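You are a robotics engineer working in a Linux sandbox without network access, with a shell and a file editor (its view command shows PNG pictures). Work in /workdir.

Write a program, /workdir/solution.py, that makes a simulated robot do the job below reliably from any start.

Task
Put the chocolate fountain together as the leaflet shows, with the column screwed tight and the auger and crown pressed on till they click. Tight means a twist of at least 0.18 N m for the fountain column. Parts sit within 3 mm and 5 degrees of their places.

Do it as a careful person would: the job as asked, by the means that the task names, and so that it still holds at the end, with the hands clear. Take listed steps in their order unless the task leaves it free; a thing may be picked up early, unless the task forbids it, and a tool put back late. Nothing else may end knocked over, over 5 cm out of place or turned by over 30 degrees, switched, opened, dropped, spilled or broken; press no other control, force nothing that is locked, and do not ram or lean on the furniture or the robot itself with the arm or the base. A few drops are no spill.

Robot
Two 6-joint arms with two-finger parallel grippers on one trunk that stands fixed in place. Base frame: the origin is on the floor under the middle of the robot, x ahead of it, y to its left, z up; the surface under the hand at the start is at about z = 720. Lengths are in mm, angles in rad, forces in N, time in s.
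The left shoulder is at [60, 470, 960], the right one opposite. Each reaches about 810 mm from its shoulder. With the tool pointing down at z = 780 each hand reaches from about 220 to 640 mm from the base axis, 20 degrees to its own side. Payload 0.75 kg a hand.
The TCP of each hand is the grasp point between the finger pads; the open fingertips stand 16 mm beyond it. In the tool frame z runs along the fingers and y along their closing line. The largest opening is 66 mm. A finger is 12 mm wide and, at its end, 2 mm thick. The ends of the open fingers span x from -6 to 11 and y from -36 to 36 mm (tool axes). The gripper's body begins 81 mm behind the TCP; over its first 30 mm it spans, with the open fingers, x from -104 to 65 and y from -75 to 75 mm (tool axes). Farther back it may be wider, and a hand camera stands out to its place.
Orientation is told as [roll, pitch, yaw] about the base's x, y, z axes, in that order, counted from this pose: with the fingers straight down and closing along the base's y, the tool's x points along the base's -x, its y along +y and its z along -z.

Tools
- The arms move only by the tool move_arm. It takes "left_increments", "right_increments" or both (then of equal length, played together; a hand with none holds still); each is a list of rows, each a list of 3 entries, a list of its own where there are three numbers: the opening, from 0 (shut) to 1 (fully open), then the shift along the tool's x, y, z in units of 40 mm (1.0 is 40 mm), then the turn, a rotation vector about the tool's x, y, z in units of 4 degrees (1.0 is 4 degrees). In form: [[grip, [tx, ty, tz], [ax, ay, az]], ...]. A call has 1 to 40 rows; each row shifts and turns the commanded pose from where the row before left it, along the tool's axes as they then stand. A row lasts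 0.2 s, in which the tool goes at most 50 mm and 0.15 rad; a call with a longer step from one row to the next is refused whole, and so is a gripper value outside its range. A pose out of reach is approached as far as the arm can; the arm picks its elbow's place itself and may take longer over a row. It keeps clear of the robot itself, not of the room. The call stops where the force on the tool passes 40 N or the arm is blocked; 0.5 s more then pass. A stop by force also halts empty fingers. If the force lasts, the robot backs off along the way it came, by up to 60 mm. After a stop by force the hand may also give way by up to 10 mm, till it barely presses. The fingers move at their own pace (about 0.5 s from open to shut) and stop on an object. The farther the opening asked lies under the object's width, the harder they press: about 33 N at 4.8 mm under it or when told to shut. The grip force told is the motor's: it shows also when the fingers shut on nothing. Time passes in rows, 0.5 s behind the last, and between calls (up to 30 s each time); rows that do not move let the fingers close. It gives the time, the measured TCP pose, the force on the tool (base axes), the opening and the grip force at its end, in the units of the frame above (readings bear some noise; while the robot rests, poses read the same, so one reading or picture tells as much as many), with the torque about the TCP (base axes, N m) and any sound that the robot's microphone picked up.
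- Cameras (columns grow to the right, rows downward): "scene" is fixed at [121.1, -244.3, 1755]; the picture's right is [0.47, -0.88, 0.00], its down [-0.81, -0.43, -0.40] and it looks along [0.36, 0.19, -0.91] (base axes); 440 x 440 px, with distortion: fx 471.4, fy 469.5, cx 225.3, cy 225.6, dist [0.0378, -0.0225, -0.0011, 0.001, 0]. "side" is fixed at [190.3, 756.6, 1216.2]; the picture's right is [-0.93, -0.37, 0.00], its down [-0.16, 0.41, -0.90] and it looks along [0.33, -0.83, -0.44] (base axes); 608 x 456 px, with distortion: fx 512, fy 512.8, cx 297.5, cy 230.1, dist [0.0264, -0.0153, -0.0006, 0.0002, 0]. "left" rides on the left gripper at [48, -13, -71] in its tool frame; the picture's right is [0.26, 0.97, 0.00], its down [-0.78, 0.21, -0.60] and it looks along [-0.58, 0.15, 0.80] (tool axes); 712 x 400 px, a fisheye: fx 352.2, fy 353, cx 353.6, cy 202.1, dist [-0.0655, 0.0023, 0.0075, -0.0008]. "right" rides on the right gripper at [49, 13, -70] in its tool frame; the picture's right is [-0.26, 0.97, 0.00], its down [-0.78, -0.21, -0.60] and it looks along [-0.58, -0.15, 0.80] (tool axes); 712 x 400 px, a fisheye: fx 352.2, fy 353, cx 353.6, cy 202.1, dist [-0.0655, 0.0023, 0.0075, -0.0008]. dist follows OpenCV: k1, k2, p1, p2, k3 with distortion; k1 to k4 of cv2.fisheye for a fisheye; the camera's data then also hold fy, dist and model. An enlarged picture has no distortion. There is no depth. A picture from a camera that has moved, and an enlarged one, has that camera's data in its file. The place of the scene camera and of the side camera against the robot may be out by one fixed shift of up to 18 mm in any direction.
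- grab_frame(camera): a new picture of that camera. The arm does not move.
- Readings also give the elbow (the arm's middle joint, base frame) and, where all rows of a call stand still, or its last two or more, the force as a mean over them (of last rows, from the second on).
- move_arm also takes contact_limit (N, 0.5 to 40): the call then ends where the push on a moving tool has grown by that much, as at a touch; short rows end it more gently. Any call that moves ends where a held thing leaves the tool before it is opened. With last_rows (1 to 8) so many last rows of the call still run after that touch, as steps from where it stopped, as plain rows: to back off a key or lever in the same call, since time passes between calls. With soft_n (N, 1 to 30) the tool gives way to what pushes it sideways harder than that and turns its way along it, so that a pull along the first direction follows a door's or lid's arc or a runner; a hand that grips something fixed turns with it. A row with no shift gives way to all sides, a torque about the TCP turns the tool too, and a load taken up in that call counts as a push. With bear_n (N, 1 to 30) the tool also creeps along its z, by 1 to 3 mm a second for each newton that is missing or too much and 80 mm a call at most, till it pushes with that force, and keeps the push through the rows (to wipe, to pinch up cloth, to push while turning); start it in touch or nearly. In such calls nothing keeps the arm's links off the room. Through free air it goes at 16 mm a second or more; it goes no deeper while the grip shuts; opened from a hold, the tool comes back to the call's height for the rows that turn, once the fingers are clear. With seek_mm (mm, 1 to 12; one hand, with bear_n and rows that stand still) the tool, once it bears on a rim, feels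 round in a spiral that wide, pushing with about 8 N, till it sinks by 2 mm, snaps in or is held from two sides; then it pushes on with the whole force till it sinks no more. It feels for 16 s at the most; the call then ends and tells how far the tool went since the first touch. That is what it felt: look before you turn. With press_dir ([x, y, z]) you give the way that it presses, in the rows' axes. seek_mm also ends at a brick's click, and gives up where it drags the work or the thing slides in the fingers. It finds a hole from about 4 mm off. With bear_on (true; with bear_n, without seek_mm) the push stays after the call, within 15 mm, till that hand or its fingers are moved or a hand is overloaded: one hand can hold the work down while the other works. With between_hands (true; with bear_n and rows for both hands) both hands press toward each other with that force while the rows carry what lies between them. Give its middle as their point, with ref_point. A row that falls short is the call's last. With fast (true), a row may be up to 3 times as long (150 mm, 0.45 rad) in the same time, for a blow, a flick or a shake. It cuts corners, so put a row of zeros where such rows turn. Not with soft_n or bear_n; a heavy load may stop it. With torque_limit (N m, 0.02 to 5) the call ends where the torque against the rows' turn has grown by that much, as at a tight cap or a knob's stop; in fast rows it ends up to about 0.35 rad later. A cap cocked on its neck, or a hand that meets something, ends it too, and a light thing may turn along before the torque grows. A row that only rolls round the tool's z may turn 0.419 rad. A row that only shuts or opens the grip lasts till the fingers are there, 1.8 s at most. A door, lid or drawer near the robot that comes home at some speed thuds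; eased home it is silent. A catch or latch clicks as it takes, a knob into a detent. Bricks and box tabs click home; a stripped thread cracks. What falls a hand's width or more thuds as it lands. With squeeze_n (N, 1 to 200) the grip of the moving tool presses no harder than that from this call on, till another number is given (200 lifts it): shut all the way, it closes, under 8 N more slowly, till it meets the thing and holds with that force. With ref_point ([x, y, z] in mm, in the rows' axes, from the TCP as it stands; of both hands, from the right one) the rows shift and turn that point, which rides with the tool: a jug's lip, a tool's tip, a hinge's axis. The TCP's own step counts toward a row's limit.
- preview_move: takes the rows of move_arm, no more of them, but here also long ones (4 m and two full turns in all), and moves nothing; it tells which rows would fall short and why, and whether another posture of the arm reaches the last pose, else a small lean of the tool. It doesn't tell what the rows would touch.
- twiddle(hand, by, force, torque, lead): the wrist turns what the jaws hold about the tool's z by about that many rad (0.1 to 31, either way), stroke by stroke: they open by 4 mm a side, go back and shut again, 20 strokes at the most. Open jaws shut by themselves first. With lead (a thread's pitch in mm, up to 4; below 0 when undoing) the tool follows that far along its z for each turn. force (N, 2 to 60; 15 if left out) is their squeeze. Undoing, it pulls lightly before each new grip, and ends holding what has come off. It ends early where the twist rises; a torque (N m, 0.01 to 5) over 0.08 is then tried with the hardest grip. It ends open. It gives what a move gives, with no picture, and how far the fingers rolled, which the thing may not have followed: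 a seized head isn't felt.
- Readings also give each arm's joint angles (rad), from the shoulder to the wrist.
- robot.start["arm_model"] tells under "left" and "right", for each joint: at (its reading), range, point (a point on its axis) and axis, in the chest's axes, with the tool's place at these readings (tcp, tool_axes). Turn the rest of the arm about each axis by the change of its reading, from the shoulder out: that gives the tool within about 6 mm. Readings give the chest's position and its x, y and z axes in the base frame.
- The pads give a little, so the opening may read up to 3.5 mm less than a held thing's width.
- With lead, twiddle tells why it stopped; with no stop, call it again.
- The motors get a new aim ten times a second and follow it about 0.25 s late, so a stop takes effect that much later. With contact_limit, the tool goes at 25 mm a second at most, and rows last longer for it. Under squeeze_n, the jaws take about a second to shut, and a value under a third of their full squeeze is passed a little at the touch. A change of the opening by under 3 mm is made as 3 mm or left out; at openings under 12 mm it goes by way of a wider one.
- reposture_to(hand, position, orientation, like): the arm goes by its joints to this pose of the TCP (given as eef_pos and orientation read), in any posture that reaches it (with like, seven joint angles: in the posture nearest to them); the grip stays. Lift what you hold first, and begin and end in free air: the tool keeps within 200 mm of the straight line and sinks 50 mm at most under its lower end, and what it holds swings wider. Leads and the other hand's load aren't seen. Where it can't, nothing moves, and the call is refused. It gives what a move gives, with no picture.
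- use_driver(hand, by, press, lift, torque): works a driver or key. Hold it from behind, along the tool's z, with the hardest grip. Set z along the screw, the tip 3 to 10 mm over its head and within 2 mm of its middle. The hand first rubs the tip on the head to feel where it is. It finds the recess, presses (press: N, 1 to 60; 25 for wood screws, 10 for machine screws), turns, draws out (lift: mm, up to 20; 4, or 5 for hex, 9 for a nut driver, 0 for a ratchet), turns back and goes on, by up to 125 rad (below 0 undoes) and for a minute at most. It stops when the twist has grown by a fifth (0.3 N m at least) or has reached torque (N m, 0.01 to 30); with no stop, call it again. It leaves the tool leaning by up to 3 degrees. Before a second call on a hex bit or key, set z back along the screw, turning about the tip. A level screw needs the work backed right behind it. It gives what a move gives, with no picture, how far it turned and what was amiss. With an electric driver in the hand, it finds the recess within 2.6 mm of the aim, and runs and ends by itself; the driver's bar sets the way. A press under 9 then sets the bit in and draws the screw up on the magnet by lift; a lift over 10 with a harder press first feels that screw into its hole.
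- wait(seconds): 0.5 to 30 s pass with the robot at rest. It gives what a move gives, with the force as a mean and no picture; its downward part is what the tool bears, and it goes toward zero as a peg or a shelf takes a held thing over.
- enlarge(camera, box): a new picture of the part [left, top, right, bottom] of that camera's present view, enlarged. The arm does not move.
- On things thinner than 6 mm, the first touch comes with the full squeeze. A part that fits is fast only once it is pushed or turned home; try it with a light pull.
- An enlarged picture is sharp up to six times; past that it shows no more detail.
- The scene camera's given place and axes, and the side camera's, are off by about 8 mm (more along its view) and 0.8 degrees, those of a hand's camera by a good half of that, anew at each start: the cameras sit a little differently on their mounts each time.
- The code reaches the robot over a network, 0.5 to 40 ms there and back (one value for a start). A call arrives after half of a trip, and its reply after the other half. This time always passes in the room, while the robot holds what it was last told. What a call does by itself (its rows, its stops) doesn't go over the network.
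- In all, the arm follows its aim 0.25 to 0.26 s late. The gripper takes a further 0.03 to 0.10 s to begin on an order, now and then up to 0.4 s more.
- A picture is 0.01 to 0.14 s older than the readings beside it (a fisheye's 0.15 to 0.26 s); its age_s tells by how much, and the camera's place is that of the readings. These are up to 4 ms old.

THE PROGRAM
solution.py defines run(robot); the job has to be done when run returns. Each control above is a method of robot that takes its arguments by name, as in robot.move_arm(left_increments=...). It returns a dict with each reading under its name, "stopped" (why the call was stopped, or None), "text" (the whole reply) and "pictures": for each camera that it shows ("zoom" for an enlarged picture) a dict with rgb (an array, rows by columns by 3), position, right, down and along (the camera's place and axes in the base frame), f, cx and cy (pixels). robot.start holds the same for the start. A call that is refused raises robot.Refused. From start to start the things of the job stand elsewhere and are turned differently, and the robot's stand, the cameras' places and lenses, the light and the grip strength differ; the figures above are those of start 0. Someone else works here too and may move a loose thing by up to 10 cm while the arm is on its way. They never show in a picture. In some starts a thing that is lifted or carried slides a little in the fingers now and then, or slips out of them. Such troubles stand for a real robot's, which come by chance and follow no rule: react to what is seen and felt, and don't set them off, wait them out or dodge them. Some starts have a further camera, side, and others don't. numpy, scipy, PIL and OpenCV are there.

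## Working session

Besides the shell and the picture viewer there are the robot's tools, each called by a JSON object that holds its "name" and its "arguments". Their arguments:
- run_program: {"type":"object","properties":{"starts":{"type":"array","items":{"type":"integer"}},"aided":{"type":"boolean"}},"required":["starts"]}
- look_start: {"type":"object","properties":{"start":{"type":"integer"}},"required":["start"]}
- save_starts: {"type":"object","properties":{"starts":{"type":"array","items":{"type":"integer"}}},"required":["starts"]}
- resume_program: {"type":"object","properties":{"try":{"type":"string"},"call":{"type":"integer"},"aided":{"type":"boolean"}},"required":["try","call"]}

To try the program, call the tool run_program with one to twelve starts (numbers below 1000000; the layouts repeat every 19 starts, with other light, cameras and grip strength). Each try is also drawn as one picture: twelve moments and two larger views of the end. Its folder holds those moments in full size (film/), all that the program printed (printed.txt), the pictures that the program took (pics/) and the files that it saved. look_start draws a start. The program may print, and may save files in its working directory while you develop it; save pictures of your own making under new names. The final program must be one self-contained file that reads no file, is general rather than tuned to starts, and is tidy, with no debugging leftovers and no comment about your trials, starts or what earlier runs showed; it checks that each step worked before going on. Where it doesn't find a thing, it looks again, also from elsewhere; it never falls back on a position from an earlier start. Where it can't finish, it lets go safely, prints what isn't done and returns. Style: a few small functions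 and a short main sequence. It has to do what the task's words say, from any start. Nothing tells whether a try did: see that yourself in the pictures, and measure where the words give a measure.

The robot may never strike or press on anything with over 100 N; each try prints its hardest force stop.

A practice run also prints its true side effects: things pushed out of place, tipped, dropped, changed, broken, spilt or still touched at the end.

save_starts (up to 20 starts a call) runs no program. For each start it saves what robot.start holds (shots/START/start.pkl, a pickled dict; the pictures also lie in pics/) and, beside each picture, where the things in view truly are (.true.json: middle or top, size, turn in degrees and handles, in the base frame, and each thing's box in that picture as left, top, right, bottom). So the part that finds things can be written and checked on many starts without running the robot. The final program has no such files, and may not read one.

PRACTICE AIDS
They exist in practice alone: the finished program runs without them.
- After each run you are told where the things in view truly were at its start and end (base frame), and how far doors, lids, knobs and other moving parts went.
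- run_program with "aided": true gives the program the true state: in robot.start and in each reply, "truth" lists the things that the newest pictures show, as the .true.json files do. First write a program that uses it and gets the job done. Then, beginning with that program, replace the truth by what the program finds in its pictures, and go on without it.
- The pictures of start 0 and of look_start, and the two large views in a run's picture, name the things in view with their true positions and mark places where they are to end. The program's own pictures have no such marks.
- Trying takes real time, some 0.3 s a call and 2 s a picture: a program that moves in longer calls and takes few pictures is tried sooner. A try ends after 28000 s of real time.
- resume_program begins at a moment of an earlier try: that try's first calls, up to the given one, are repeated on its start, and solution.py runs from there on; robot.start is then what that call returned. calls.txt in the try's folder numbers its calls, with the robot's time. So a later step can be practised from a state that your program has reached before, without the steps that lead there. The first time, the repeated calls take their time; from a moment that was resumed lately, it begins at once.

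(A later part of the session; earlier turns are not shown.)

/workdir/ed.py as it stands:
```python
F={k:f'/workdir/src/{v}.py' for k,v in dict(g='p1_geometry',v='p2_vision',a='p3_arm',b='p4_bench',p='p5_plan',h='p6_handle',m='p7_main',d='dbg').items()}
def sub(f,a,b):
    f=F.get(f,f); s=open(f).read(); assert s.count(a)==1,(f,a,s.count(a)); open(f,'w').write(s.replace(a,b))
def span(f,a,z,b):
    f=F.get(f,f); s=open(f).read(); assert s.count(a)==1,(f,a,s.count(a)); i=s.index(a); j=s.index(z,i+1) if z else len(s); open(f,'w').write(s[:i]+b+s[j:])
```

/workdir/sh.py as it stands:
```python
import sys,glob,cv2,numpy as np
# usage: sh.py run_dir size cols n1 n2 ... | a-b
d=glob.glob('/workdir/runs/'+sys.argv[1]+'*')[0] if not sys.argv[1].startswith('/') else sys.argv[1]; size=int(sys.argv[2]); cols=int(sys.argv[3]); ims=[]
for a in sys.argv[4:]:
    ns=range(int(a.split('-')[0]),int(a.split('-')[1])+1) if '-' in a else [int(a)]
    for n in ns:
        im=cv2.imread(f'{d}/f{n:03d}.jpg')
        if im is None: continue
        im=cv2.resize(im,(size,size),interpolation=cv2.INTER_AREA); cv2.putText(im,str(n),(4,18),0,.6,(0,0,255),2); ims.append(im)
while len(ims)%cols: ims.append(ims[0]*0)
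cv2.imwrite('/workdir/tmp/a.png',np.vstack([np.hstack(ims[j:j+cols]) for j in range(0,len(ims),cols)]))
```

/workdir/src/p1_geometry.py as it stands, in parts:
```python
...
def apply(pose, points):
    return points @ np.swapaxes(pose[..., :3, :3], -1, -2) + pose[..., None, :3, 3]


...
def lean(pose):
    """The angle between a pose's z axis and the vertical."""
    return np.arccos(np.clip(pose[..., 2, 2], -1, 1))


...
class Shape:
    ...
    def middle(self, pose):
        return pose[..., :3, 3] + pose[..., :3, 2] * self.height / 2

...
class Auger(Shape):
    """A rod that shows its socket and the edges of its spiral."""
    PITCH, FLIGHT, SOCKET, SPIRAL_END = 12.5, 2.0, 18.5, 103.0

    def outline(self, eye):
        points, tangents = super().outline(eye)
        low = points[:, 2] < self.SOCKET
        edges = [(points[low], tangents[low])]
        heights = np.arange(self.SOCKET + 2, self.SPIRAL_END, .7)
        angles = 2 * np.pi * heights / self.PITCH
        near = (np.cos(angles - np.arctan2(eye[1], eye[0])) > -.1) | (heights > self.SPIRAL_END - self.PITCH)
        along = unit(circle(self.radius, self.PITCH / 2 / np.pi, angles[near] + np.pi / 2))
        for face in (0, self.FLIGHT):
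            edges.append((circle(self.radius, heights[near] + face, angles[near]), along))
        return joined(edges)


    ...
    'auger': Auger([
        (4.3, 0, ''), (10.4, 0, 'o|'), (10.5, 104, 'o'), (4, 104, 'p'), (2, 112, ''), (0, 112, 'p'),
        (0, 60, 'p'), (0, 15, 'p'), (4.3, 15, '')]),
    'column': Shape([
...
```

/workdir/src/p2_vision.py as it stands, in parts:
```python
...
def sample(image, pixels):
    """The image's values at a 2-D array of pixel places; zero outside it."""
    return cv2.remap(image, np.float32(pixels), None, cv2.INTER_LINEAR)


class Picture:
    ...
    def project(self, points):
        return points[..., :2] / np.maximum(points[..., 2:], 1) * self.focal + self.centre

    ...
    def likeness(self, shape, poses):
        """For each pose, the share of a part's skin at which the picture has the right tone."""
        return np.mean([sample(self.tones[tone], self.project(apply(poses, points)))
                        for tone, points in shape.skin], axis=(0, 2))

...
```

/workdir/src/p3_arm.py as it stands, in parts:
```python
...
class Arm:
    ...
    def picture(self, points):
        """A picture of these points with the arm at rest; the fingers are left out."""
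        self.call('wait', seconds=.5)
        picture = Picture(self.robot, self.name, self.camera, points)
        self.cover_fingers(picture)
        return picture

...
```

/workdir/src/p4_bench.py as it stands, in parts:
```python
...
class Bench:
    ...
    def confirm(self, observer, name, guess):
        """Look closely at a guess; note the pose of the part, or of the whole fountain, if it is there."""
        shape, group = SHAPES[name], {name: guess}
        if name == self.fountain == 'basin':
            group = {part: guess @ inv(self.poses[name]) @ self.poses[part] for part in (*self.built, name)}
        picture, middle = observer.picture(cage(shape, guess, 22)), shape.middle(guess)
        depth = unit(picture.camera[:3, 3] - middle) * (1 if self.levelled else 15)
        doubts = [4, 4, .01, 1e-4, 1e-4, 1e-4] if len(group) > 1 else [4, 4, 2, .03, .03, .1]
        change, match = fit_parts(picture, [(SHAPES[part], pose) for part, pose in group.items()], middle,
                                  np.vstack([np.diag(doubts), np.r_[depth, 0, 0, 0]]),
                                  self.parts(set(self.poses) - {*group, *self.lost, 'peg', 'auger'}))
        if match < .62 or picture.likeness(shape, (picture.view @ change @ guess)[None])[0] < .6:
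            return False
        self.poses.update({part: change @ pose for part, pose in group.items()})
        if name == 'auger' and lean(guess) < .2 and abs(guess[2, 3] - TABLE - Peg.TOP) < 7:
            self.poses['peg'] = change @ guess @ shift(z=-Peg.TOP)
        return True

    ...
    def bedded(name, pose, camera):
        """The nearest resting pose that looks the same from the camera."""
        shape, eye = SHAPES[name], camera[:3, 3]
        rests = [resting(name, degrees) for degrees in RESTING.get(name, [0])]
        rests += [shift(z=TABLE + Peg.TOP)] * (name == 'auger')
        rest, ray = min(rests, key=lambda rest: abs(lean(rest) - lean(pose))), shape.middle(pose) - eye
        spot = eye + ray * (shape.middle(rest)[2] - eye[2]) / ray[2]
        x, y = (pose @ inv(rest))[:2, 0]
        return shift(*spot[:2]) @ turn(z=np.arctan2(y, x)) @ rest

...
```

View /workdir/tmp/a.png

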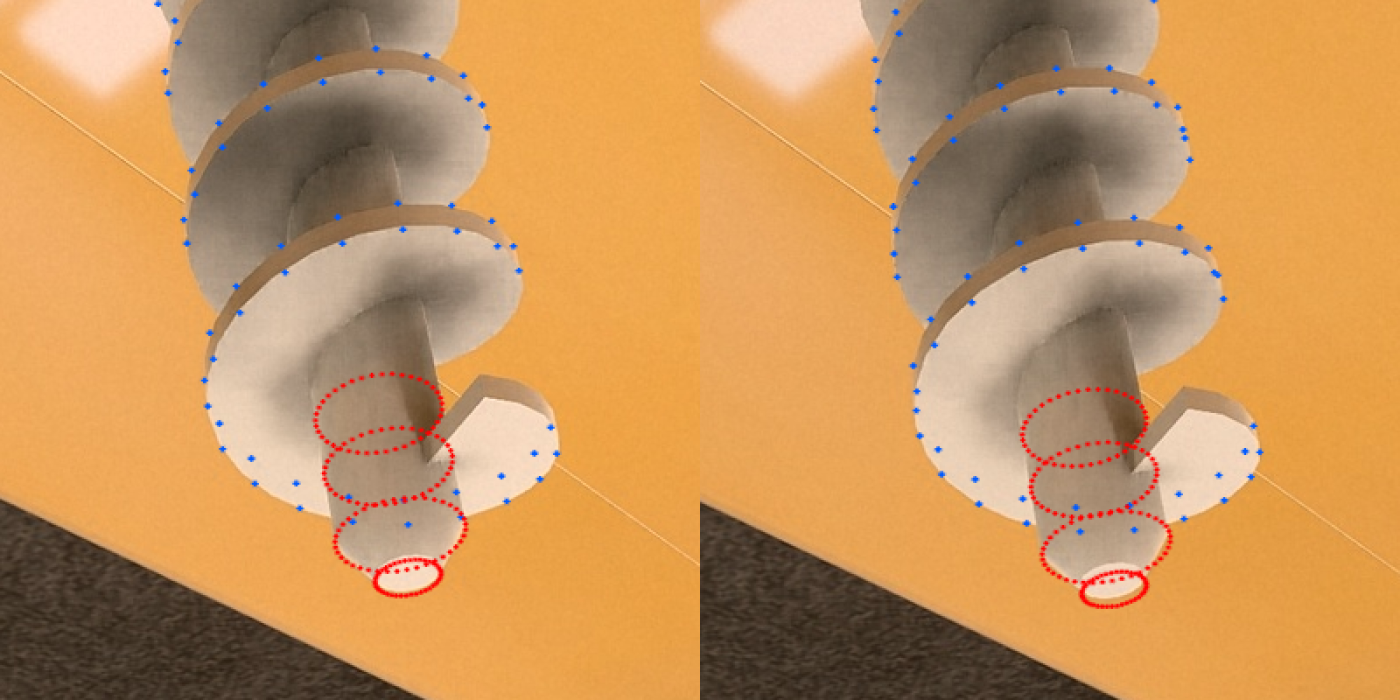

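```bash
cd /workdir; cat > /tmp/e.py <<'E'
exec(open('ed.py').read())
sub('g','''    """A rod that shows its socket and the edges of its spiral."""
    PITCH, FLIGHT, SOCKET, SPIRAL_END = 12.5, 2.0, 18.5, 103.0''','''    """A rod that shows its socket, its tip and the edges of its spiral."""
    PITCH, FLIGHT, SOCKET, SPIRAL_END = 12.5, 2.0, 18.5, 104.2''')
sub('g','''        low = points[:, 2] < self.SOCKET
        edges = [(points[low], tangents[low])]''','''        ends = (points[:, 2] < self.SOCKET) | (points[:, 2] > self.SPIRAL_END)
        edges = [(points[ends], tangents[ends])]''')
sub('g','''(10.5, 104, 'o'), (4, 104, 'p'), (2, 112, ''), (0, 112, 'p'),
        (0, 60, 'p'), (0, 15, 'p'), (4.3, 15, '')]),''','''(10.5, 104, ''), (4, 104, '|p'), (4, 109, '|'), (2, 112, 'o'),
        (0, 112, 'p'), (0, 60, 'p'), (0, 15, 'p'), (4.3, 15, '')]),''')
sub('b','''        rest, ray = min(rests, key=lambda rest: abs(lean(rest) - lean(pose))), shape.middle(pose) - eye
''','''        rest = min(rests, key=lambda rest: abs(lean(rest) - lean(pose)) + abs(rest - pose)[2, 3] / 100)
        ray = shape.middle(pose) - eye
''')
sub('v','''        """For each pose, the share of a part's skin at which the picture has the right tone."""
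        return np.mean([sample(self.tones[tone], self.project(apply(poses, points)))
                        for tone, points in shape.skin], axis=(0, 2))''','''        """For each pose, the share of a part's skin at which the picture has the right tone."""
        return np.mean([sample(self.tones[tone], self.project(apply(poses, points)))
                        for tone, points in shape.skin], axis=(0, 2))''')
E
python3 /tmp/e.py; cat off.py t_plan.py t_guess.py; ./lg 021_start19 "fit 8 " 1;  ./lg 021_start20 "fit 8 " 2;  ./lg 021_start27 "fit 8 " 2
```

```text
# offline world from data/ovNN.pkl (coarse guesses)
for f in ('p1_geometry','p2_vision','p3_arm','p4_bench','p5_plan','dbg'): exec(open(f'/workdir/src/{f}.py').read())
D.save=False
class R: pass
def world(s):
    o=pickle.load(open(f'data/ov{s}.pkl','rb')); p=Picture.__new__(Picture); p.load(o['all']); p.camera=camera_pose(o['all']); p.view=inv(p.camera)
    r=R(); r.start=pickle.load(open(f'shots/{s%19}/start.pkl','rb')); r.start['pictures']['scene']=o['lens']; b=Bench(r)
    fn=f'tmp/w{s}.pkl'
    if os.path.exists(fn): b.poses=pickle.load(open(fn,'rb'))
    else:
        off=SHAPES['basin'].middle(next(b.guesses(p,'basin')))[:2]-o['truth']['basin']['centre'][:2]
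        for n,t in o['truth'].items(): b.poses[n]=shift(*(t['centre'][:2]+off),TABLE+14*(n=='auger'))
        b.poses['peg']=b.poses['auger']@shift(z=-14); b.poses['column']=next(b.guesses(p,'column'))
        pickle.dump(b.poses,open(fn,'wb'))
    b.map_clutter(p)
    arms=[Arm(r,'right'),Arm(r,'left')]
    for a in arms: a.error[:2]=b.poses['basin'][:2,3]-o['truth']['basin']['centre'][:2]
    return b,arms
exec(open('off.py').read())
SEAT={'basin':60,'auger':76,'column':63.6,'large tier':97.6,'middle tier':125.6,'small tier':151.6,'crown':187.6}
def desc(l,n): 
    g=l.grasp; return '%s%d@%d'%(l.arm.name[0].upper(),round(np.degrees(np.arctan2(-g[0,2],-g[2,2]))),(g@[3,0,6,1])[2]) if n=='column' else '%s%d'%(l.arm.name[0].upper(),round(np.degrees(np.arcsin(-g[0,2]))))
for s in range(int(sys.argv[1]),int(sys.argv[2])):
    b,arms=world(s); out=[]; top=90; t0=time.time()
    for n in SEAT:
        seat=b.poses['base']@shift(z=SEAT[n]); o=n[:3]+':'
        for _ in range(3):
            try: l,last=plan(b,arms,n,seat,top-SEAT[n]+8)
            except Mishap: o+='FAIL(%.1f,%.1f)'%(min(hold_costs(b,a,n,b.poses[n]).min() for a in arms),min(hold_costs(b,a,n,seat,top-SEAT[n]+8).min() for a in arms)); break
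            o+=desc(l,n)+'(%.1f)'%l.cost+('' if last else '|' if lean(l.end)<.5 else '_'); b.poses[n]=l.end
            if last: break
        b.poses[n]=seat; top=max(top,SEAT[n]+SHAPES[n].height); out.append(o)
        if n=='column':
            c=np.array([hold_costs(b,a,n,seat,5) for a in arms]); k=(c<1.5).sum(1); out.append('screw:%d'%(6*k.max()))
    print(s,*out,round(time.time()-t0),flush=True)
for f in ('p1_geometry','p2_vision','p3_arm','p4_bench','dbg'): exec(open(f'src/{f}.py').read())
D.save=False
class R: pass
for s in range(int(sys.argv[1]),int(sys.argv[2])):
    o=pickle.load(open(f'data/ov{s}.pkl','rb')); p=Picture.__new__(Picture); p.load(o['all']); p.camera=camera_pose(o['all']); p.view=inv(p.camera)
    r=R(); r.start={'pictures':{'scene':o['lens']}}; b=Bench(r); out=[]; tt=[]
    for n in ('basin','base','large tier','middle tier','small tier','crown','column','peg'):
        t=o['truth'][n if n!='peg' else 'auger']; c=np.array(t['centre'])-[0,0,57*(n=='peg')]
        t0=time.time(); res=None
        for k,g in enumerate(b.guesses(p,n)):
            if norm(SHAPES[n].middle(g)-c)>45: continue
            if n=='column' and abs((np.degrees(np.arctan2(g[1,2],g[0,2]))-t['yaw']+180)%360-180)>40: continue
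            res=k; b.poses[n]=g; break
        out.append((n[:6],res)); tt.append(round(time.time()-t0,1))
    print(s,[o for o in out if o[1]!=0],tt,flush=True)
[11 13s] fit 8 auger m=0.92 z=0.8 [0.5 2.3 3.6 0.5 -0.4 -0.1]
[11 11s] fit 8 crown m=0.92 z=0.8 [-1.9 0.1 10.8 0. 0.3 -0.]
[12 11s] fit 9 column m=0.86 z=1.1 [-2.5 -2.4 4.6 -0.1 0.4 0.7]
[11 12s] fit 8 auger m=0.91 z=0.7 [0. -4.1 -4.6 0.1 0.2 -0.1]
[11 12s] survey lost []
```

```bash
cd /workdir; cat > /tmp/e.py <<'E'
exec(open('ed.py').read())
sub('b','''        if match < .62 or picture.likeness(shape, (picture.view @ change @ guess)[None])[0] < .6:
''','''        if match < .62 or observer is self and picture.likeness(shape, (picture.view @ change @ guess)[None]) < .6:
''')
E
python3 /tmp/e.py; ./mkd dbg dbg2; python3 -c "import solution"
```

```text
(no output)
```

{"name": "run_program", "arguments": {"starts": [38,39,40,41,42,43,44,45], "aided": true}}

```text
start 38: the program ran to its end; ended at 1067 s after 843 calls; force stops 0; side effects: none; picture: runs/022_start38/film.png
truly, at the start (base frame, mm): fountain base middle [584.0, -121.0, 765.0], turned -145.0 degrees; fountain basin middle [406.0, -358.0, 738.0], turned -167.0 degrees; large fountain tier middle [365.0, -18.0, 735.0], turned 71.0 degrees; middle fountain tier middle [527.0, 70.0, 735.0], turned 89.0 degrees; small fountain tier middle [547.0, 238.0, 735.0], turned -99.0 degrees; fountain auger middle [569.0, -385.0, 790.0], turned 109.0 degrees; fountain column middle [381.0, -203.0, 742.0], turned -178.0 degrees; fountain crown middle [388.0, 295.0, 732.0], turned -71.0 degrees; drying peg middle [569.0, -385.0, 733.0], turned 109.0 degrees
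truly, at the end (base frame, mm): fountain base middle [585.0, -121.0, 765.0], turned -145.0 degrees; fountain basin middle [585.0, -120.0, 798.0], turned 170.0 degrees; large fountain tier middle [586.0, -120.0, 833.0], turned -13.0 degrees; middle fountain tier middle [585.0, -120.0, 861.0], turned 114.0 degrees; small fountain tier middle [586.0, -120.0, 887.0], turned -148.0 degrees; fountain auger middle [585.0, -121.0, 852.0], turned 102.0 degrees; fountain column middle [585.0, -121.0, 850.0], turned -112.0 degrees; fountain crown middle [585.0, -121.0, 919.0], turned -113.0 degrees; tub lid middle [410.0, 726.0, 774.0], turned 124.0 degrees; food tub middle [410.0, 726.0, 746.0], turned 124.0 degrees
screw_tight: the fingers missed their hold
put_on: the fingers missed their hold
The fountain is assembled.

start 39: the program ran to its end; ended at 954 s after 755 calls; force stops 0; side effects: none; picture: runs/022_start39/film.png
truly, at the start (base frame, mm): fountain base middle [301.0, -310.0, 765.0], turned -104.0 degrees; fountain basin middle [321.0, -519.0, 738.0], turned -176.0 degrees; large fountain tier middle [447.0, -18.0, 735.0], turned 76.0 degrees; middle fountain tier middle [493.0, -223.0, 735.0], turned -102.0 degrees; small fountain tier middle [571.0, 109.0, 735.0], turned -119.0 degrees; fountain auger middle [574.0, -553.0, 790.0], turned 96.0 degrees; fountain column middle [498.0, -376.0, 742.0], turned 15.0 degrees; fountain crown middle [328.0, -129.0, 732.0], turned -45.0 degrees; drying peg middle [574.0, -553.0, 733.0], turned 96.0 degrees
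truly, at the end (base frame, mm): fountain base middle [299.0, -306.0, 765.0], turned -107.0 degrees; fountain basin middle [300.0, -306.0, 798.0], turned -139.0 degrees; large fountain tier middle [300.0, -307.0, 833.0], turned 75.0 degrees; middle fountain tier middle [300.0, -306.0, 861.0], turned -120.0 degrees; small fountain tier middle [300.0, -306.0, 887.0], turned -168.0 degrees; fountain auger middle [299.0, -306.0, 852.0], turned 137.0 degrees; fountain column middle [299.0, -306.0, 850.0], turned -70.0 degrees; fountain crown middle [299.0, -306.0, 919.0], turned -61.0 degrees
put_on: the small tier is not where it was
The fountain is assembled.

start 40: the program ran to its end; ended at 1233 s after 1058 calls; force stops 0; side effects: none; picture: runs/022_start40/film.png
truly, at the start (base frame, mm): fountain base middle [368.0, 52.0, 765.0], turned 1.0 degrees; fountain basin middle [454.0, -361.0, 738.0], turned 96.0 degrees; large fountain tier middle [391.0, -176.0, 735.0], turned 124.0 degrees; middle fountain tier middle [584.0, 5.0, 735.0], turned 45.0 degrees; small fountain tier middle [585.0, 144.0, 735.0], turned 129.0 degrees; fountain auger middle [658.0, -440.0, 790.0], turned 97.0 degrees; fountain column middle [566.0, -197.0, 742.0], turned -149.0 degrees; fountain crown middle [389.0, 231.0, 732.0], turned 142.0 degrees; wide stock bag middle [396.0, 456.0, 760.0], turned 90.0 degrees
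truly, at the end (base frame, mm): fountain base middle [367.0, 52.0, 765.0], turned 0.0 degrees; fountain basin middle [368.0, 52.0, 798.0], turned 163.0 degrees; large fountain tier middle [367.0, 52.0, 833.0], turned -159.0 degrees; middle fountain tier middle [367.0, 51.0, 861.0], turned 43.0 degrees; small fountain tier middle [368.0, 51.0, 887.0], turned 117.0 degrees; fountain auger middle [367.0, 52.0, 852.0], turned 163.0 degrees; fountain column middle [367.0, 52.0, 850.0], turned 97.0 degrees; fountain crown middle [367.0, 52.0, 919.0], turned 124.0 degrees; tub lid middle [331.0, 697.0, 774.0], turned 131.0 degrees; food tub middle [331.0, 697.0, 746.0], turned 131.0 degrees
put_on: the column has not got to its seat
put_on: the small tier is not where it was
The fountain is assembled.

start 41: the program ran to its end; ended at 1103 s after 885 calls; force stops 0; side effects: none; picture: runs/022_start41/film.png
truly, at the start (base frame, mm): fountain base middle [507.0, 192.0, 765.0], turned -103.0 degrees; fountain basin middle [368.0, 3.0, 738.0], turned -125.0 degrees; large fountain tier middle [359.0, 280.0, 735.0], turned 172.0 degrees; middle fountain tier middle [580.0, 399.0, 735.0], turned -33.0 degrees; small fountain tier middle [640.0, 166.0, 735.0], turned 75.0 degrees; fountain auger middle [571.0, -144.0, 790.0], turned 96.0 degrees; fountain column middle [421.0, -176.0, 742.0], turned -110.0 degrees; fountain crown middle [463.0, 515.0, 732.0], turned 93.0 degrees; drying peg middle [571.0, -144.0, 733.0], turned 96.0 degrees
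truly, at the end (base frame, mm): fountain base middle [507.0, 192.0, 765.0], turned -104.0 degrees; fountain basin middle [507.0, 192.0, 798.0], turned -65.0 degrees; large fountain tier middle [506.0, 192.0, 833.0], turned -172.0 degrees; middle fountain tier middle [507.0, 192.0, 861.0], turned -45.0 degrees; small fountain tier middle [235.0, -96.0, 735.0], turned 39.0 degrees; fountain auger middle [507.0, 192.0, 852.0], turned 162.0 degrees; fountain column middle [507.0, 192.0, 850.0], turned -71.0 degrees; fountain crown middle [463.0, 515.0, 732.0], turned 93.0 degrees
put_on: the fingers missed their hold
put_on: the fingers missed their hold
put_on: the fingers missed their hold
put_on: the small tier is not where it was
put_on: the small tier is not where it was
put_on: the small tier is not where it was
put_on: the small tier is not where it was
Not done: small tier, crown

start 42: the program ran to its end; ended at 4316 s after 3651 calls; force stops 0; side effects: none; picture: runs/022_start42/film.png
truly, at the start (base frame, mm): fountain base middle [677.0, -141.0, 765.0], turned 43.0 degrees; fountain basin middle [525.0, -414.0, 738.0], turned -25.0 degrees; large fountain tier middle [405.0, -46.0, 735.0], turned -153.0 degrees; middle fountain tier middle [563.0, 30.0, 735.0], turned 90.0 degrees; small fountain tier middle [547.0, 189.0, 735.0], turned -2.0 degrees; fountain auger middle [741.0, -439.0, 790.0], turned 82.0 degrees; fountain column middle [500.0, -227.0, 742.0], turned 31.0 degrees; fountain crown middle [377.0, 134.0, 732.0], turned 132.0 degrees
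truly, at the end (base frame, mm): fountain base middle [706.0, -188.0, 765.0], turned 92.0 degrees; fountain basin middle [705.0, -189.0, 798.0], turned -43.0 degrees; large fountain tier middle [405.0, -46.0, 735.0], turned -153.0 degrees; middle fountain tier middle [563.0, 30.0, 735.0], turned 90.0 degrees; small fountain tier middle [547.0, 189.0, 735.0], turned -2.0 degrees; fountain auger middle [706.0, -188.0, 852.0], turned 169.0 degrees; fountain column middle [706.0, -188.0, 850.0], turned -92.0 degrees; fountain crown middle [377.0, 134.0, 732.0], turned 132.0 degrees; tub lid middle [304.0, 643.0, 774.0], turned 137.0 degrees; food tub middle [304.0, 643.0, 746.0], turned 137.0 degrees
screw_tight: the column is not where it was
screw_tight: not found: basin
screw_tight: not found: basin
screw_tight: not found: basin
screw_tight: not found: basin
screw_tight: not found: basin
screw_tight: not found: basin
look_for: not found: basin
look_for: not found: basin
look_for: not found: basin
look_for: not found: basin
look_for: not found: basin
look_for: not found: basin
look_for: not found: basin
Not done: screwing the column tight, large tier, middle tier, small tier, crown, the last look at the fountain

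start 43: the program ran to its end; ended at 3543 s after 2988 calls; force stops 0; side effects: none; picture: runs/022_start43/film.png
truly, at the start (base frame, mm): fountain base middle [558.0, -98.0, 765.0], turned 25.0 degrees; fountain basin middle [362.0, -372.0, 738.0], turned 76.0 degrees; large fountain tier middle [348.0, -54.0, 735.0], turned -145.0 degrees; middle fountain tier middle [518.0, 160.0, 735.0], turned 86.0 degrees; small fountain tier middle [445.0, 278.0, 735.0], turned 15.0 degrees; fountain auger middle [654.0, -309.0, 790.0], turned 75.0 degrees; fountain column middle [612.0, -437.0, 742.0], turned 146.0 degrees; fountain crown middle [346.0, 130.0, 732.0], turned 27.0 degrees
truly, at the end (base frame, mm): fountain base middle [576.0, -100.0, 765.0], turned 40.0 degrees; fountain basin middle [577.0, -99.0, 798.0], turned 61.0 degrees; large fountain tier middle [348.0, -54.0, 735.0], turned -145.0 degrees; middle fountain tier middle [518.0, 160.0, 735.0], turned 86.0 degrees; small fountain tier middle [445.0, 278.0, 735.0], turned 15.0 degrees; fountain auger middle [576.0, -100.0, 852.0], turned 111.0 degrees; fountain column middle [576.0, -100.0, 852.0], turned 178.0 degrees; fountain crown middle [346.0, 130.0, 732.0], turned 27.0 degrees; tub lid middle [411.0, 722.0, 774.0], turned 124.0 degrees; food tub middle [411.0, 722.0, 746.0], turned 124.0 degrees
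screw_tight: stopped in row 2 (right hand): the held thing left the tool; the commanded pose is now the measured one
screw_tight: not found: basin
screw_tight: not found: basin
screw_tight: not found: basin
screw_tight: not found: basin
screw_tight: not found: basin
screw_tight: not found: basin
look_for: not found: basin
look_for: not found: basin
look_for: not found: basin
look_for: not found: basin
look_for: not found: basin
Not done: screwing the column tight, large tier, middle tier, small tier, crown

start 44: the program ran to its end; ended at 1389 s after 1087 calls; force stops 0; side effects: none; picture: runs/022_start44/film.png
truly, at the start (base frame, mm): fountain base middle [587.0, -95.0, 765.0], turned -65.0 degrees; fountain basin middle [451.0, -341.0, 738.0], turned -179.0 degrees; large fountain tier middle [325.0, -7.0, 735.0], turned -25.0 degrees; middle fountain tier middle [622.0, 88.0, 735.0], turned 175.0 degrees; small fountain tier middle [472.0, 107.0, 735.0], turned 127.0 degrees; fountain auger middle [640.0, -444.0, 790.0], turned 124.0 degrees; fountain column middle [611.0, -297.0, 742.0], turned 63.0 degrees; fountain crown middle [341.0, 215.0, 732.0], turned 122.0 degrees; wide stock bag middle [378.0, 426.0, 760.0], turned 91.0 degrees
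truly, at the end (base frame, mm): fountain base middle [612.0, -80.0, 765.0], turned -66.0 degrees; fountain basin middle [613.0, -80.0, 798.0], turned 137.0 degrees; large fountain tier middle [612.0, -80.0, 833.0], turned -158.0 degrees; middle fountain tier middle [612.0, -80.0, 861.0], turned 57.0 degrees; small fountain tier middle [613.0, -79.0, 887.0], turned 109.0 degrees; fountain auger middle [612.0, -80.0, 852.0], turned 137.0 degrees; fountain column middle [612.0, -80.0, 850.0], turned 62.0 degrees; fountain crown middle [612.0, -80.0, 919.0], turned 64.0 degrees; tub lid middle [309.0, 666.0, 774.0], turned 132.0 degrees; food tub middle [309.0, 666.0, 746.0], turned 132.0 degrees
put_on: stopped in row 5 (right hand): the held thing left the tool; the commanded pose is now the measured one
screw_tight: stopped in row 4 (right hand): the held thing left the tool; the commanded pose is now the measured one
The fountain is assembled.

start 45: the program ran to its end; ended at 4134 s after 3460 calls; force stops 0; side effects: none; picture: runs/022_start45/film.png
truly, at the start (base frame, mm): fountain base middle [552.0, -23.0, 765.0], turned -118.0 degrees; fountain basin middle [389.0, -312.0, 738.0], turned -107.0 degrees; large fountain tier middle [573.0, 201.0, 735.0], turned -86.0 degrees; middle fountain tier middle [406.0, 237.0, 735.0], turned -40.0 degrees; small fountain tier middle [345.0, -5.0, 735.0], turned -62.0 degrees; fountain auger middle [591.0, -315.0, 790.0], turned 81.0 degrees; fountain column middle [608.0, -221.0, 742.0], turned -12.0 degrees; fountain crown middle [361.0, 370.0, 732.0], turned 116.0 degrees; drying peg middle [591.0, -315.0, 733.0], turned 81.0 degrees
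truly, at the end (base frame, mm): fountain base middle [584.0, -54.0, 765.0], turned -79.0 degrees; fountain basin middle [584.0, -54.0, 798.0], turned -107.0 degrees; large fountain tier middle [573.0, 201.0, 735.0], turned -86.0 degrees; middle fountain tier middle [406.0, 237.0, 735.0], turned -40.0 degrees; small fountain tier middle [345.0, -5.0, 735.0], turned -62.0 degrees; fountain auger middle [584.0, -54.0, 852.0], turned 111.0 degrees; fountain column middle [584.0, -54.0, 851.0], turned -57.0 degrees; fountain crown middle [361.0, 370.0, 732.0], turned 116.0 degrees; tub lid middle [320.0, 799.0, 774.0], turned 130.0 degrees; food tub middle [320.0, 799.0, 746.0], turned 130.0 degrees; green tea sachet middle [359.0, 715.0, 723.0], turned 114.0 degrees; wide stock bag middle [382.0, 557.0, 760.0], turned 89.0 degrees
put_on: the column is not where it was
put_on: the column is not where it was
screw_tight: the column is not where it was
screw_tight: not found: basin
screw_tight: not found: basin
screw_tight: not found: basin
screw_tight: not found: basin
screw_tight: not found: basin
screw_tight: not found: basin
look_for: not found: basin
look_for: not found: basin
look_for: not found: basin
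look_for: not found: basin
look_for: not found: basin
look_for: not found: basin
look_for: not found: basin
Not done: screwing the column tight, large tier, middle tier, small tier, crown, the last look at the fountain
```

```bash
cd /workdir; for s in 38 39 40 41 42 43 44 45; do echo == $s; ./lg 022_start$s . 4000 | grep -E "MISHAP|SLID|stroke|left [-0-9]|SCREW|>>" | grep -v -E "PLAN|not found|snap" | cut -c1-230 | head -32; done
```

```text
== 38
[299 372s] SCREW right 1.5 tilt 40 108
[310 391s] left 5.6 (856,41,([584,-121,765],0,-145))
[318 403s] stroke 670 False 12 -2 8 9 o 34.7
[324 412s] left 5.1 (855,294,([584,-121,765],0,-145))
[332 424s] stroke 616 False 2 0 2 6 o 29.1
[338 433s] left 4.2 (854,185,([584,-121,765],0,-145))
[346 444s] stroke 509 False 11 -5 8 9 o 29.2
[352 453s] left 3.4 (853,84,([584,-121,765],0,-145))
[360 464s] stroke 405 False 8 4 14 18 o 34.3
[366 473s] left 2.6 (853,347,([584,-121,765],0,-145))
[368 475s] MISHAP screw_tight the fingers missed their hold
[379 489s] SCREW right 1.66 tilt 40 108
[390 507s] left 1.5 (852,300,([584,-120,765],0,-145))
[399 520s] stroke 183 False 5 4 11 12 12 o 29.2
[405 529s] left 1.2 (851,193,([584,-121,765],0,-145))
[427 552s] stroke 147 False 9 0 6 4 3 15 3 2 7 9 6 8 11 -3 8 8 12 13 o 29.2
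[433 561s] left 0.4 (850,85,([585,-120,765],0,-145))
[470 596s] stroke 47 True -22 7 4 9 5 1 4 0 1 4 6 -1 2 9 3 -2 -2 -1 5 -5 -1 5 0 19 33 22 28 17 15 20 23 30 40 o 29.2
[477 605s] left -0.3 (850,33,([585,-121,765],0,-145))
[493 633s] MISHAP take the fingers missed their hold
== 39
[309 410s] SCREW right 1.08 tilt 0 180
[320 429s] left 5.3 (856,45,([301,-310,765],0,-104))
[330 444s] stroke 635 False -3 -4 3 4 0 0 o 29.3
[336 455s] left 3.9 (855,224,([301,-310,765],0,-104))
[346 470s] stroke 463 False 0 1 4 -3 0 3 o 29.3
[352 481s] left 2.4 (853,44,([301,-310,765],0,-104))
[362 497s] stroke 283 False -2 0 -1 6 10 3 o 29.3
[368 507s] left 0.9 (852,223,([301,-309,765],0,-104))
[434 571s] stroke 107 False -1 0 2 5 3 5 5 0 0 1 6 1 4 2 2 5 1 3 2 5 0 1 4 6 3 2 2 -1 3 -3 4 1 0 2 0 -5 1 4 0 1 2 -2 5 7 2 4 0 2 2 -4 0 2 -1 8 0 12 0 -1 0 0 2 2 o 29.3
[440 581s] left -0.7 (850,43,([301,-309,765],0,-104))
[448 590s] stroke -84 True 0 19 31 33 o 29.3
[455 598s] left -0.5 (850,37,([299,-306,765],0,-107))
[617 774s] MISHAP reach_for the small tier is not where it was
== 40
[75 148s] SLID basin [-3.8 -1.5 -3.5 -0.6 -3.1 0.]
[185 253s] SLID auger [3.2 0.2 0. 0.2 -2.4 -0.]
[244 323s] SLID column [-3.3 -1. -0.3 1.2 2.8 0.]
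[249 337s] SLID column [-3.6 -0.3 -0.9 -0. 2.3 -0.]
[329 398s] >> {'right hand out of reach,approached as far as the arm can': "row 5 (row 5: the arm would meet the robot's body; short by 6.0 mm and 0.0 rad)"}
[530 623s] MISHAP put_on the column has not got to its seat
[653 728s] SCREW left 1.06 tilt 0 180
[664 747s] left 6.8 (856,108,([367,52,765],0,-1))
[674 762s] stroke 821 False 9 7 13 8 11 12 o 29.2
[680 773s] left 5.3 (855,289,([367,52,765],0,-1))
[690 788s] stroke 636 False 8 8 12 7 10 11 o 35.1
[696 799s] left 3.9 (853,110,([367,52,765],0,-1))
[706 814s] stroke 463 False 10 7 10 8 10 12 o 28.9
[712 825s] left 2.4 (852,292,([367,52,765],0,-1))
[722 840s] stroke 287 False 9 9 10 11 14 14 o 28.9
[728 851s] left 0.9 (850,113,([367,52,765],0,0))
[738 862s] stroke 108 True 39 31 23 28 36 51 o 28.9
[745 869s] left 0.9 (850,97,([367,52,765],0,0))
[945 1089s] MISHAP reach_for the small tier is not where it was
== 41
[61 155s] >> {'left hand out of reach,approached as far as the arm can': "row 27 (row 27: the arm would meet the robot's body; short by 19.0 mm and 0.0 rad)"}
[106 204s] SLID basin [-7.4 -0.3 1.1 0. -0.6 0.]
[201 321s] SLID auger [1.7 -0.1 -24.5 -0.4 -0.1 -0.]
[411 543s] SCREW left 1.08 tilt 0 180
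[422 561s] left 4.7 (856,40,([507,192,765],0,-103))
[432 577s] stroke 558 False 10 10 6 10 11 5 o 29.3
[438 587s] left 3.4 (855,219,([507,192,765],0,-103))
[448 603s] stroke 408 False 8 9 8 7 8 6 o 29.3
[454 613s] left 2.0 (853,38,([507,192,765],0,-103))
[473 636s] stroke 235 False 8 4 7 3 7 5 12 8 10 7 10 5 7 8 8 o 29.0
[479 647s] left 0.2 (852,217,([507,192,765],0,-103))
[556 719s] stroke 20 False 11 13 7 8 6 5 10 10 7 4 8 6 10 8 8 11 9 7 6 7 8 11 6 8 10 6 8 9 8 9 7 7 11 11 9 10 8 8 8 8 2 9 7 4 7 10 6 6 6 6 7 6 5 8 7 9 6 9 5 9 11 8 7 10 2 11 8 10 12 7 8 9 10 o 35.1
[562 730s] left -1.6 (850,38,([507,192,765],0,-103))
[570 739s] stroke -194 True 6 26 50 63 o 35.1
[577 746s] left -0.9 (850,33,([507,192,765],0,-104))
[758 939s] >> {'left hand out of reach,approached as far as the arm can': "row 1 (row 1: the arm would meet the robot's body; short by 4.0 mm and 0.017 rad)"}
[759 940s] >> {'left hand out of reach,approached as far as the arm can': "row 1 (row 1: the arm would meet the robot's body; short by 4.0 mm and 0.0 rad)"}
[760 942s] MISHAP take the fingers missed their hold
[776 974s] >> {'left hand out of reach,approached as far as the arm can': "row 12 (row 12: the arm would meet the robot's body; short by 3.0 mm and 0.0 rad)"}
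[777 975s] >> {'left hand out of reach,approached as far as the arm can': "row 1 (row 1: the arm would meet the robot's body; short by 3.0 mm and 0.0 rad)"}
[778 975s] >> {'left hand out of reach,approached as far as the arm can': "row 1 (row 1: the arm would meet the robot's body; short by 4.0 mm and 0.017 rad)"}
[779 977s] MISHAP take the fingers missed their hold
[795 1010s] >> {'left hand out of reach,approached as far as the arm can': "row 18 (row 18: the arm would meet the robot's body; short by 5.0 mm and 0.0 rad)"}
[796 1011s] >> {'left hand out of reach,approached as far as the arm can': "row 1 (row 1: the arm would meet the robot's body; short by 5.0 mm and 0.017 rad)"}
[797 1012s] >> {'left hand out of reach,approached as far as the arm can': "row 1 (row 1: the arm would meet the robot's body; short by 3.0 mm and 0.0 rad)"}
[798 1014s] MISHAP take the fingers missed their hold
[802 1024s] >> {'left hand out of reach,approached as far as the arm can': 'row 22 (row 22: the arm is stretched; short by 12.0 mm and 0.017 rad)'}
[808 1034s] >> {'left hand out of reach,approached as far as the arm can': "row 38 (row 38: the arm would meet the robot's body; short by 21.0 mm and 0.035 rad)"}
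[811 1037s] MISHAP reach_for the small tier is not where it was
[812 1042s] >> {'left hand out of reach,approached as far as the arm can': 'row 23 (row 23: the arm is stretched; short by 21.0 mm and 0.035 rad)'}
[854 1080s] >> {'left hand out of reach,approached as far as the arm can': 'row 7 (row 7: the arm is stretched; short by 12.0 mm and 0.035 rad)'}
[857 1082s] MISHAP reach_for the small tier is not where it was
== 42
[302 403s] SCREW right 2.38 tilt 50 60
[313 421s] left 6.5 (856,138,([677,-141,765],0,43))
[319 430s] stroke 781 False -7 13 o 28.8
[325 437s] left 6.0 (856,78,([677,-141,765],0,43))
[331 446s] stroke 716 False -5 14 o 29.0
[337 453s] left 5.5 (855,14,([677,-141,765],0,43))
[343 462s] stroke 666 False 0 6 o 29.3
[349 469s] left 5.0 (854,312,([677,-141,765],0,43))
[355 478s] stroke 602 False -16 13 o 29.3
[361 485s] left 4.5 (854,248,([677,-142,765],0,44))
[367 494s] stroke 538 False -9 4 o 34.8
[373 501s] left 3.9 (853,185,([677,-142,765],0,44))
[379 510s] stroke 468 False -11 7 o 35.2
[385 517s] left 3.5 (853,124,([677,-142,765],0,45))
[391 526s] stroke 419 False -4 14 o 35.2
[397 533s] left 4.8 (852,63,([678,-144,765],0,46))
[403 542s] stroke 581 False -6 8 o 35.4
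[409 549s] left 6.3 (852,349,([680,-151,765],0,52))
[415 558s] stroke 755 False -8 8 o 35.6
[421 565s] left 5.5 (851,264,([687,-168,765],0,68))
[427 575s] stroke 664 False -9 10 o 35.2
[433 582s] MISHAP thread_left the column is not where it was
== 43
[70 137s] SLID basin [5.9 0. -0. -0.3 0.4 -0.]
[173 259s] SLID column [3.5 1.9 -0.3 -3.6 -3. 0.]
[267 340s] SCREW right 1.65 tilt 30 108
[278 358s] left 4.9 (856,250,([556,-99,765],0,25))
[286 370s] stroke 583 False 0 -4 2 7 o 29.2
[292 378s] left 4.0 (855,142,([556,-99,765],0,25))
[300 390s] stroke 485 False 4 -13 -2 1 o 28.9
[306 398s] left 3.0 (854,34,([556,-99,765],0,25))
[314 410s] stroke 359 False -4 -6 0 4 o 29.2
[320 418s] left 2.4 (853,283,([558,-100,765],0,27))
[328 429s] stroke 283 False -11 -19 -4 9 o 28.9
[334 438s] left 1.1 (852,154,([572,-103,765],0,39))
[339 445s] >> {'stopped': 'stopped in row 2 (right hand): the held thing left the tool; the commanded pose is now the measured one','stopped in row 2 (right hand)': 'the held thing left the tool; the commanded pose is now the meas
[339 445s] MISHAP stroke stopped in row 2 (right hand): the held thing left the tool; the commanded pose is now the measured one
== 44
[70 148s] SLID basin [-5.2 -0.3 0.6 -0.1 -0.2 0.]
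[222 334s] >> {'stopped': 'stopped in row 5 (right hand): the held thing left the tool; the commanded pose is now the measured one','stopped in row 5 (right hand)': 'the held thing left the tool; the commanded pose is now the meas
[222 334s] MISHAP carry stopped in row 5 (right hand): the held thing left the tool; the commanded pose is now the measured one
[343 452s] SCREW right 1.67 tilt 40 84
[354 471s] left 6.4 (856,135,([587,-95,765],0,-65))
[361 482s] stroke 768 False 0 -2 5 o 29.0
[367 489s] left 5.7 (855,53,([587,-95,765],0,-65))
[374 499s] stroke 688 False -4 -2 0 o 29.4
[380 507s] left 5.1 (855,327,([587,-95,765],0,-65))
[387 517s] stroke 609 False -6 -13 -3 o 29.4
[393 524s] left 4.4 (854,242,([587,-95,765],0,-65))
[400 535s] stroke 534 False -11 -13 1 o 29.0
[406 542s] left 3.0 (853,142,([601,-98,765],0,-53))
[413 553s] stroke 354 False -16 -16 7 o 24.8
[419 560s] left 4.9 (852,63,([604,-99,765],0,-51))
[426 571s] stroke 589 False -3 1 8 o 33.6
[432 578s] left 2.6 (852,29,([605,-91,765],0,-57))
[439 589s] >> {'stopped': 'stopped in row 4 (right hand): the held thing left the tool; the commanded pose is now the measured one','stopped in row 4 (right hand)': 'the held thing left the tool; the commanded pose is now the meas
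[439 589s] MISHAP bear stopped in row 4 (right hand): the held thing left the tool; the commanded pose is now the measured one
[629 826s] SCREW right 2.23 tilt 40 60
[640 844s] left 2.4 (852,4,([612,-80,765],0,-66))
[646 852s] stroke 289 False 7 6 o 33.6
[652 859s] left 1.7 (851,302,([612,-80,765],0,-66))
[658 868s] stroke 209 False 7 4 o 28.7
[664 874s] left 1.3 (851,242,([612,-80,765],0,-66))
[670 883s] stroke 161 False -4 -1 o 29.0
[676 890s] left 0.7 (850,179,([612,-80,765],0,-66))
[694 908s] stroke 88 True 5 5 6 1 0 0 4 -2 -1 3 8 34 42 25 o 29.0
[701 916s] left -0.1 (850,128,([612,-80,765],0,-66))
== 45
[70 143s] SLID basin [4.2 -0.1 0.5 0. 0.8 0.]
[144 223s] SLID auger [0.1 -0.1 -4. -0. 0.1 -0.]
[199 309s] MISHAP reach_for the column is not where it was
[211 326s] MISHAP reach_for the column is not where it was
[330 444s] SCREW right 1.85 tilt 40 84
[341 464s] left 5.5 (856,310,([553,-23,765],0,-118))
[348 474s] stroke 659 False 0 0 9 o 29.3
[354 482s] left 4.9 (855,226,([553,-23,765],0,-118))
[361 492s] stroke 583 False 2 -14 5 o 29.3
[367 500s] left 4.3 (855,139,([553,-23,765],0,-118))
[374 510s] stroke 517 False -3 -4 2 o 34.8
[380 517s] left 3.6 (854,59,([553,-23,765],0,-118))
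[387 528s] stroke 429 False -1 6 5 o 34.8
[393 535s] left 2.9 (853,338,([553,-23,765],0,-118))
[400 545s] stroke 343 False -3 0 5 o 35.1
[406 553s] left 2.0 (852,238,([557,-30,765],0,-111))
[413 564s] stroke 243 False -3 -1 8 o 34.8
[419 571s] left 0.9 (852,135,([565,-40,765],0,-100))
[444 597s] stroke 112 False -8 -6 -6 -12 -10 -4 -3 -6 -4 -7 -2 -1 0 0 2 2 3 -1 0 2 1 o 35.1
[450 605s] MISHAP thread_left the column is not where it was
```

```bash
cd /workdir; ./lg 022_start43 "SCREW" 32 | cut -c1-150; sed -n 320,340p runs/022_start43/calls.txt | cut -c1-260
```

```text
[267 340s] SCREW right 1.65 tilt 30 108
[270 349s] fit 93 column m=0.83 z=0.3 [0.1 0.3 0.5 0.3 0. 0.]
[276 357s] fit 94 base+basin+auger m=0.98 z=0.1 [-0. 0.4 0. -0. 0. 0.]
[276 357s] fit 95 base m=0.00 z=0.0 [0. 0. 0. 0. 0. 0.]
[278 358s] fit 96 column m=0.88 z=0.2 [-0.1 -0.1 -0.4 -0.1 -0. -0.]
[278 358s] left 4.9 (856,250,([556,-99,765],0,25))
[286 370s] stroke 583 False 0 -4 2 7 o 29.2
[290 376s] fit 97 base+basin+auger m=0.99 z=0.1 [-0. -0.4 -0.1 -0. 0. -0.]
[290 376s] fit 98 base m=0.00 z=0.0 [0. 0. 0. 0. 0. 0.]
[292 378s] fit 99 column m=0.86 z=0.4 [-0.1 -0.2 -0.9 0. -0.1 -0.]
[292 378s] left 4.0 (855,142,([556,-99,765],0,25))
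[300 390s] stroke 485 False 4 -13 -2 1 o 28.9
[304 396s] fit 100 base+basin+auger m=0.99 z=0.3 [0.2 0.8 0.1 0. 0. 0.]
[304 396s] fit 101 base m=0.00 z=0.0 [0. 0. 0. 0. 0. 0.]
[306 398s] fit 102 column m=0.90 z=0.5 [0.1 0.5 -1. 0.1 0.1 0.]
[306 398s] left 3.0 (854,34,([556,-99,765],0,25))
[314 410s] stroke 359 False -4 -6 0 4 o 29.2
[318 416s] fit 103 base+basin+auger m=0.96 z=0.8 [2.2 -1.3 0.1 -0. -0. -0.]
[318 416s] fit 104 base m=0.00 z=0.0 [0. 0. 0. 0. 0. 0.]
[320 418s] fit 105 column m=0.83 z=0.6 [2.1 -1. -0.6 -0. -0. 0.]
[320 418s] left 2.4 (853,283,([558,-100,765],0,27))
[328 429s] stroke 283 False -11 -19 -4 9 o 28.9
[332 436s] fit 106 base+basin+auger m=0.49 z=4.8 [13.9 -3.3 0.1 0. -0. -0.]
[334 438s] fit 107 column m=0.87 z=3.5 [13.6 -3.2 -1.2 -0.1 -0.1 -0.]
[334 438s] left 1.1 (852,154,([572,-103,765],0,39))
[339 445s] >> {'stopped': 'stopped in row 2 (right hand): the held thing left the tool; the commanded pose is now the measured one','stopped in row 2 
[339 445s] MISHAP stroke stopped in row 2 (right hand): the held thing left the tool; the commanded pose is now the measured one
[344 458s] CHECKPOINT column
[345 458s] fit 108 base+basin+auger+column m=0.52 z=1.4 [4.6 2.8 0. -0. 0. 0.]
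[346 458s] fit 109 large m=0.94 z=0.0 [-0. -0. 0. 0. -0. -0.]
[347 458s] fit 110 middle m=0.98 z=0.0 [-0. -0. 0. 0. 0. -0.]
[348 458s] fit 111 small m=0.97 z=0.0 [-0. 0. -0. -0. -0. 0.]
320 417.8 s enlarge
321 419.0 s move_arm
322 420.3 s move_arm
323 421.6 s move_arm
324 423.3 s move_arm
325 425.0 s move_arm
326 426.7 s move_arm
327 428.0 s move_arm
328 429.3 s move_arm
329 430.6 s move_arm
330 435.1 s move_arm
331 436.1 s wait
332 436.2 s enlarge
333 437.5 s wait
334 437.5 s enlarge
335 439.3 s move_arm
336 440.6 s move_arm
337 441.9 s move_arm
338 444.1 s move_arm
339 445.1 s move_arm
340 446.4 s move_arm
```

```bash
cd /workdir; python3 sh.py 022_start43 450 3 96 105 107 103 106 108; ls runs/022_start43/film | head -20
```

```text
00_0s.png
01_74s.png
02_168s.png
03_331s.png
04_634s.png
05_875s.png
06_1200s.png
07_1642s.png
08_2249s.png
09_2632s.png
10_3073s.png
11_3543s.png
```

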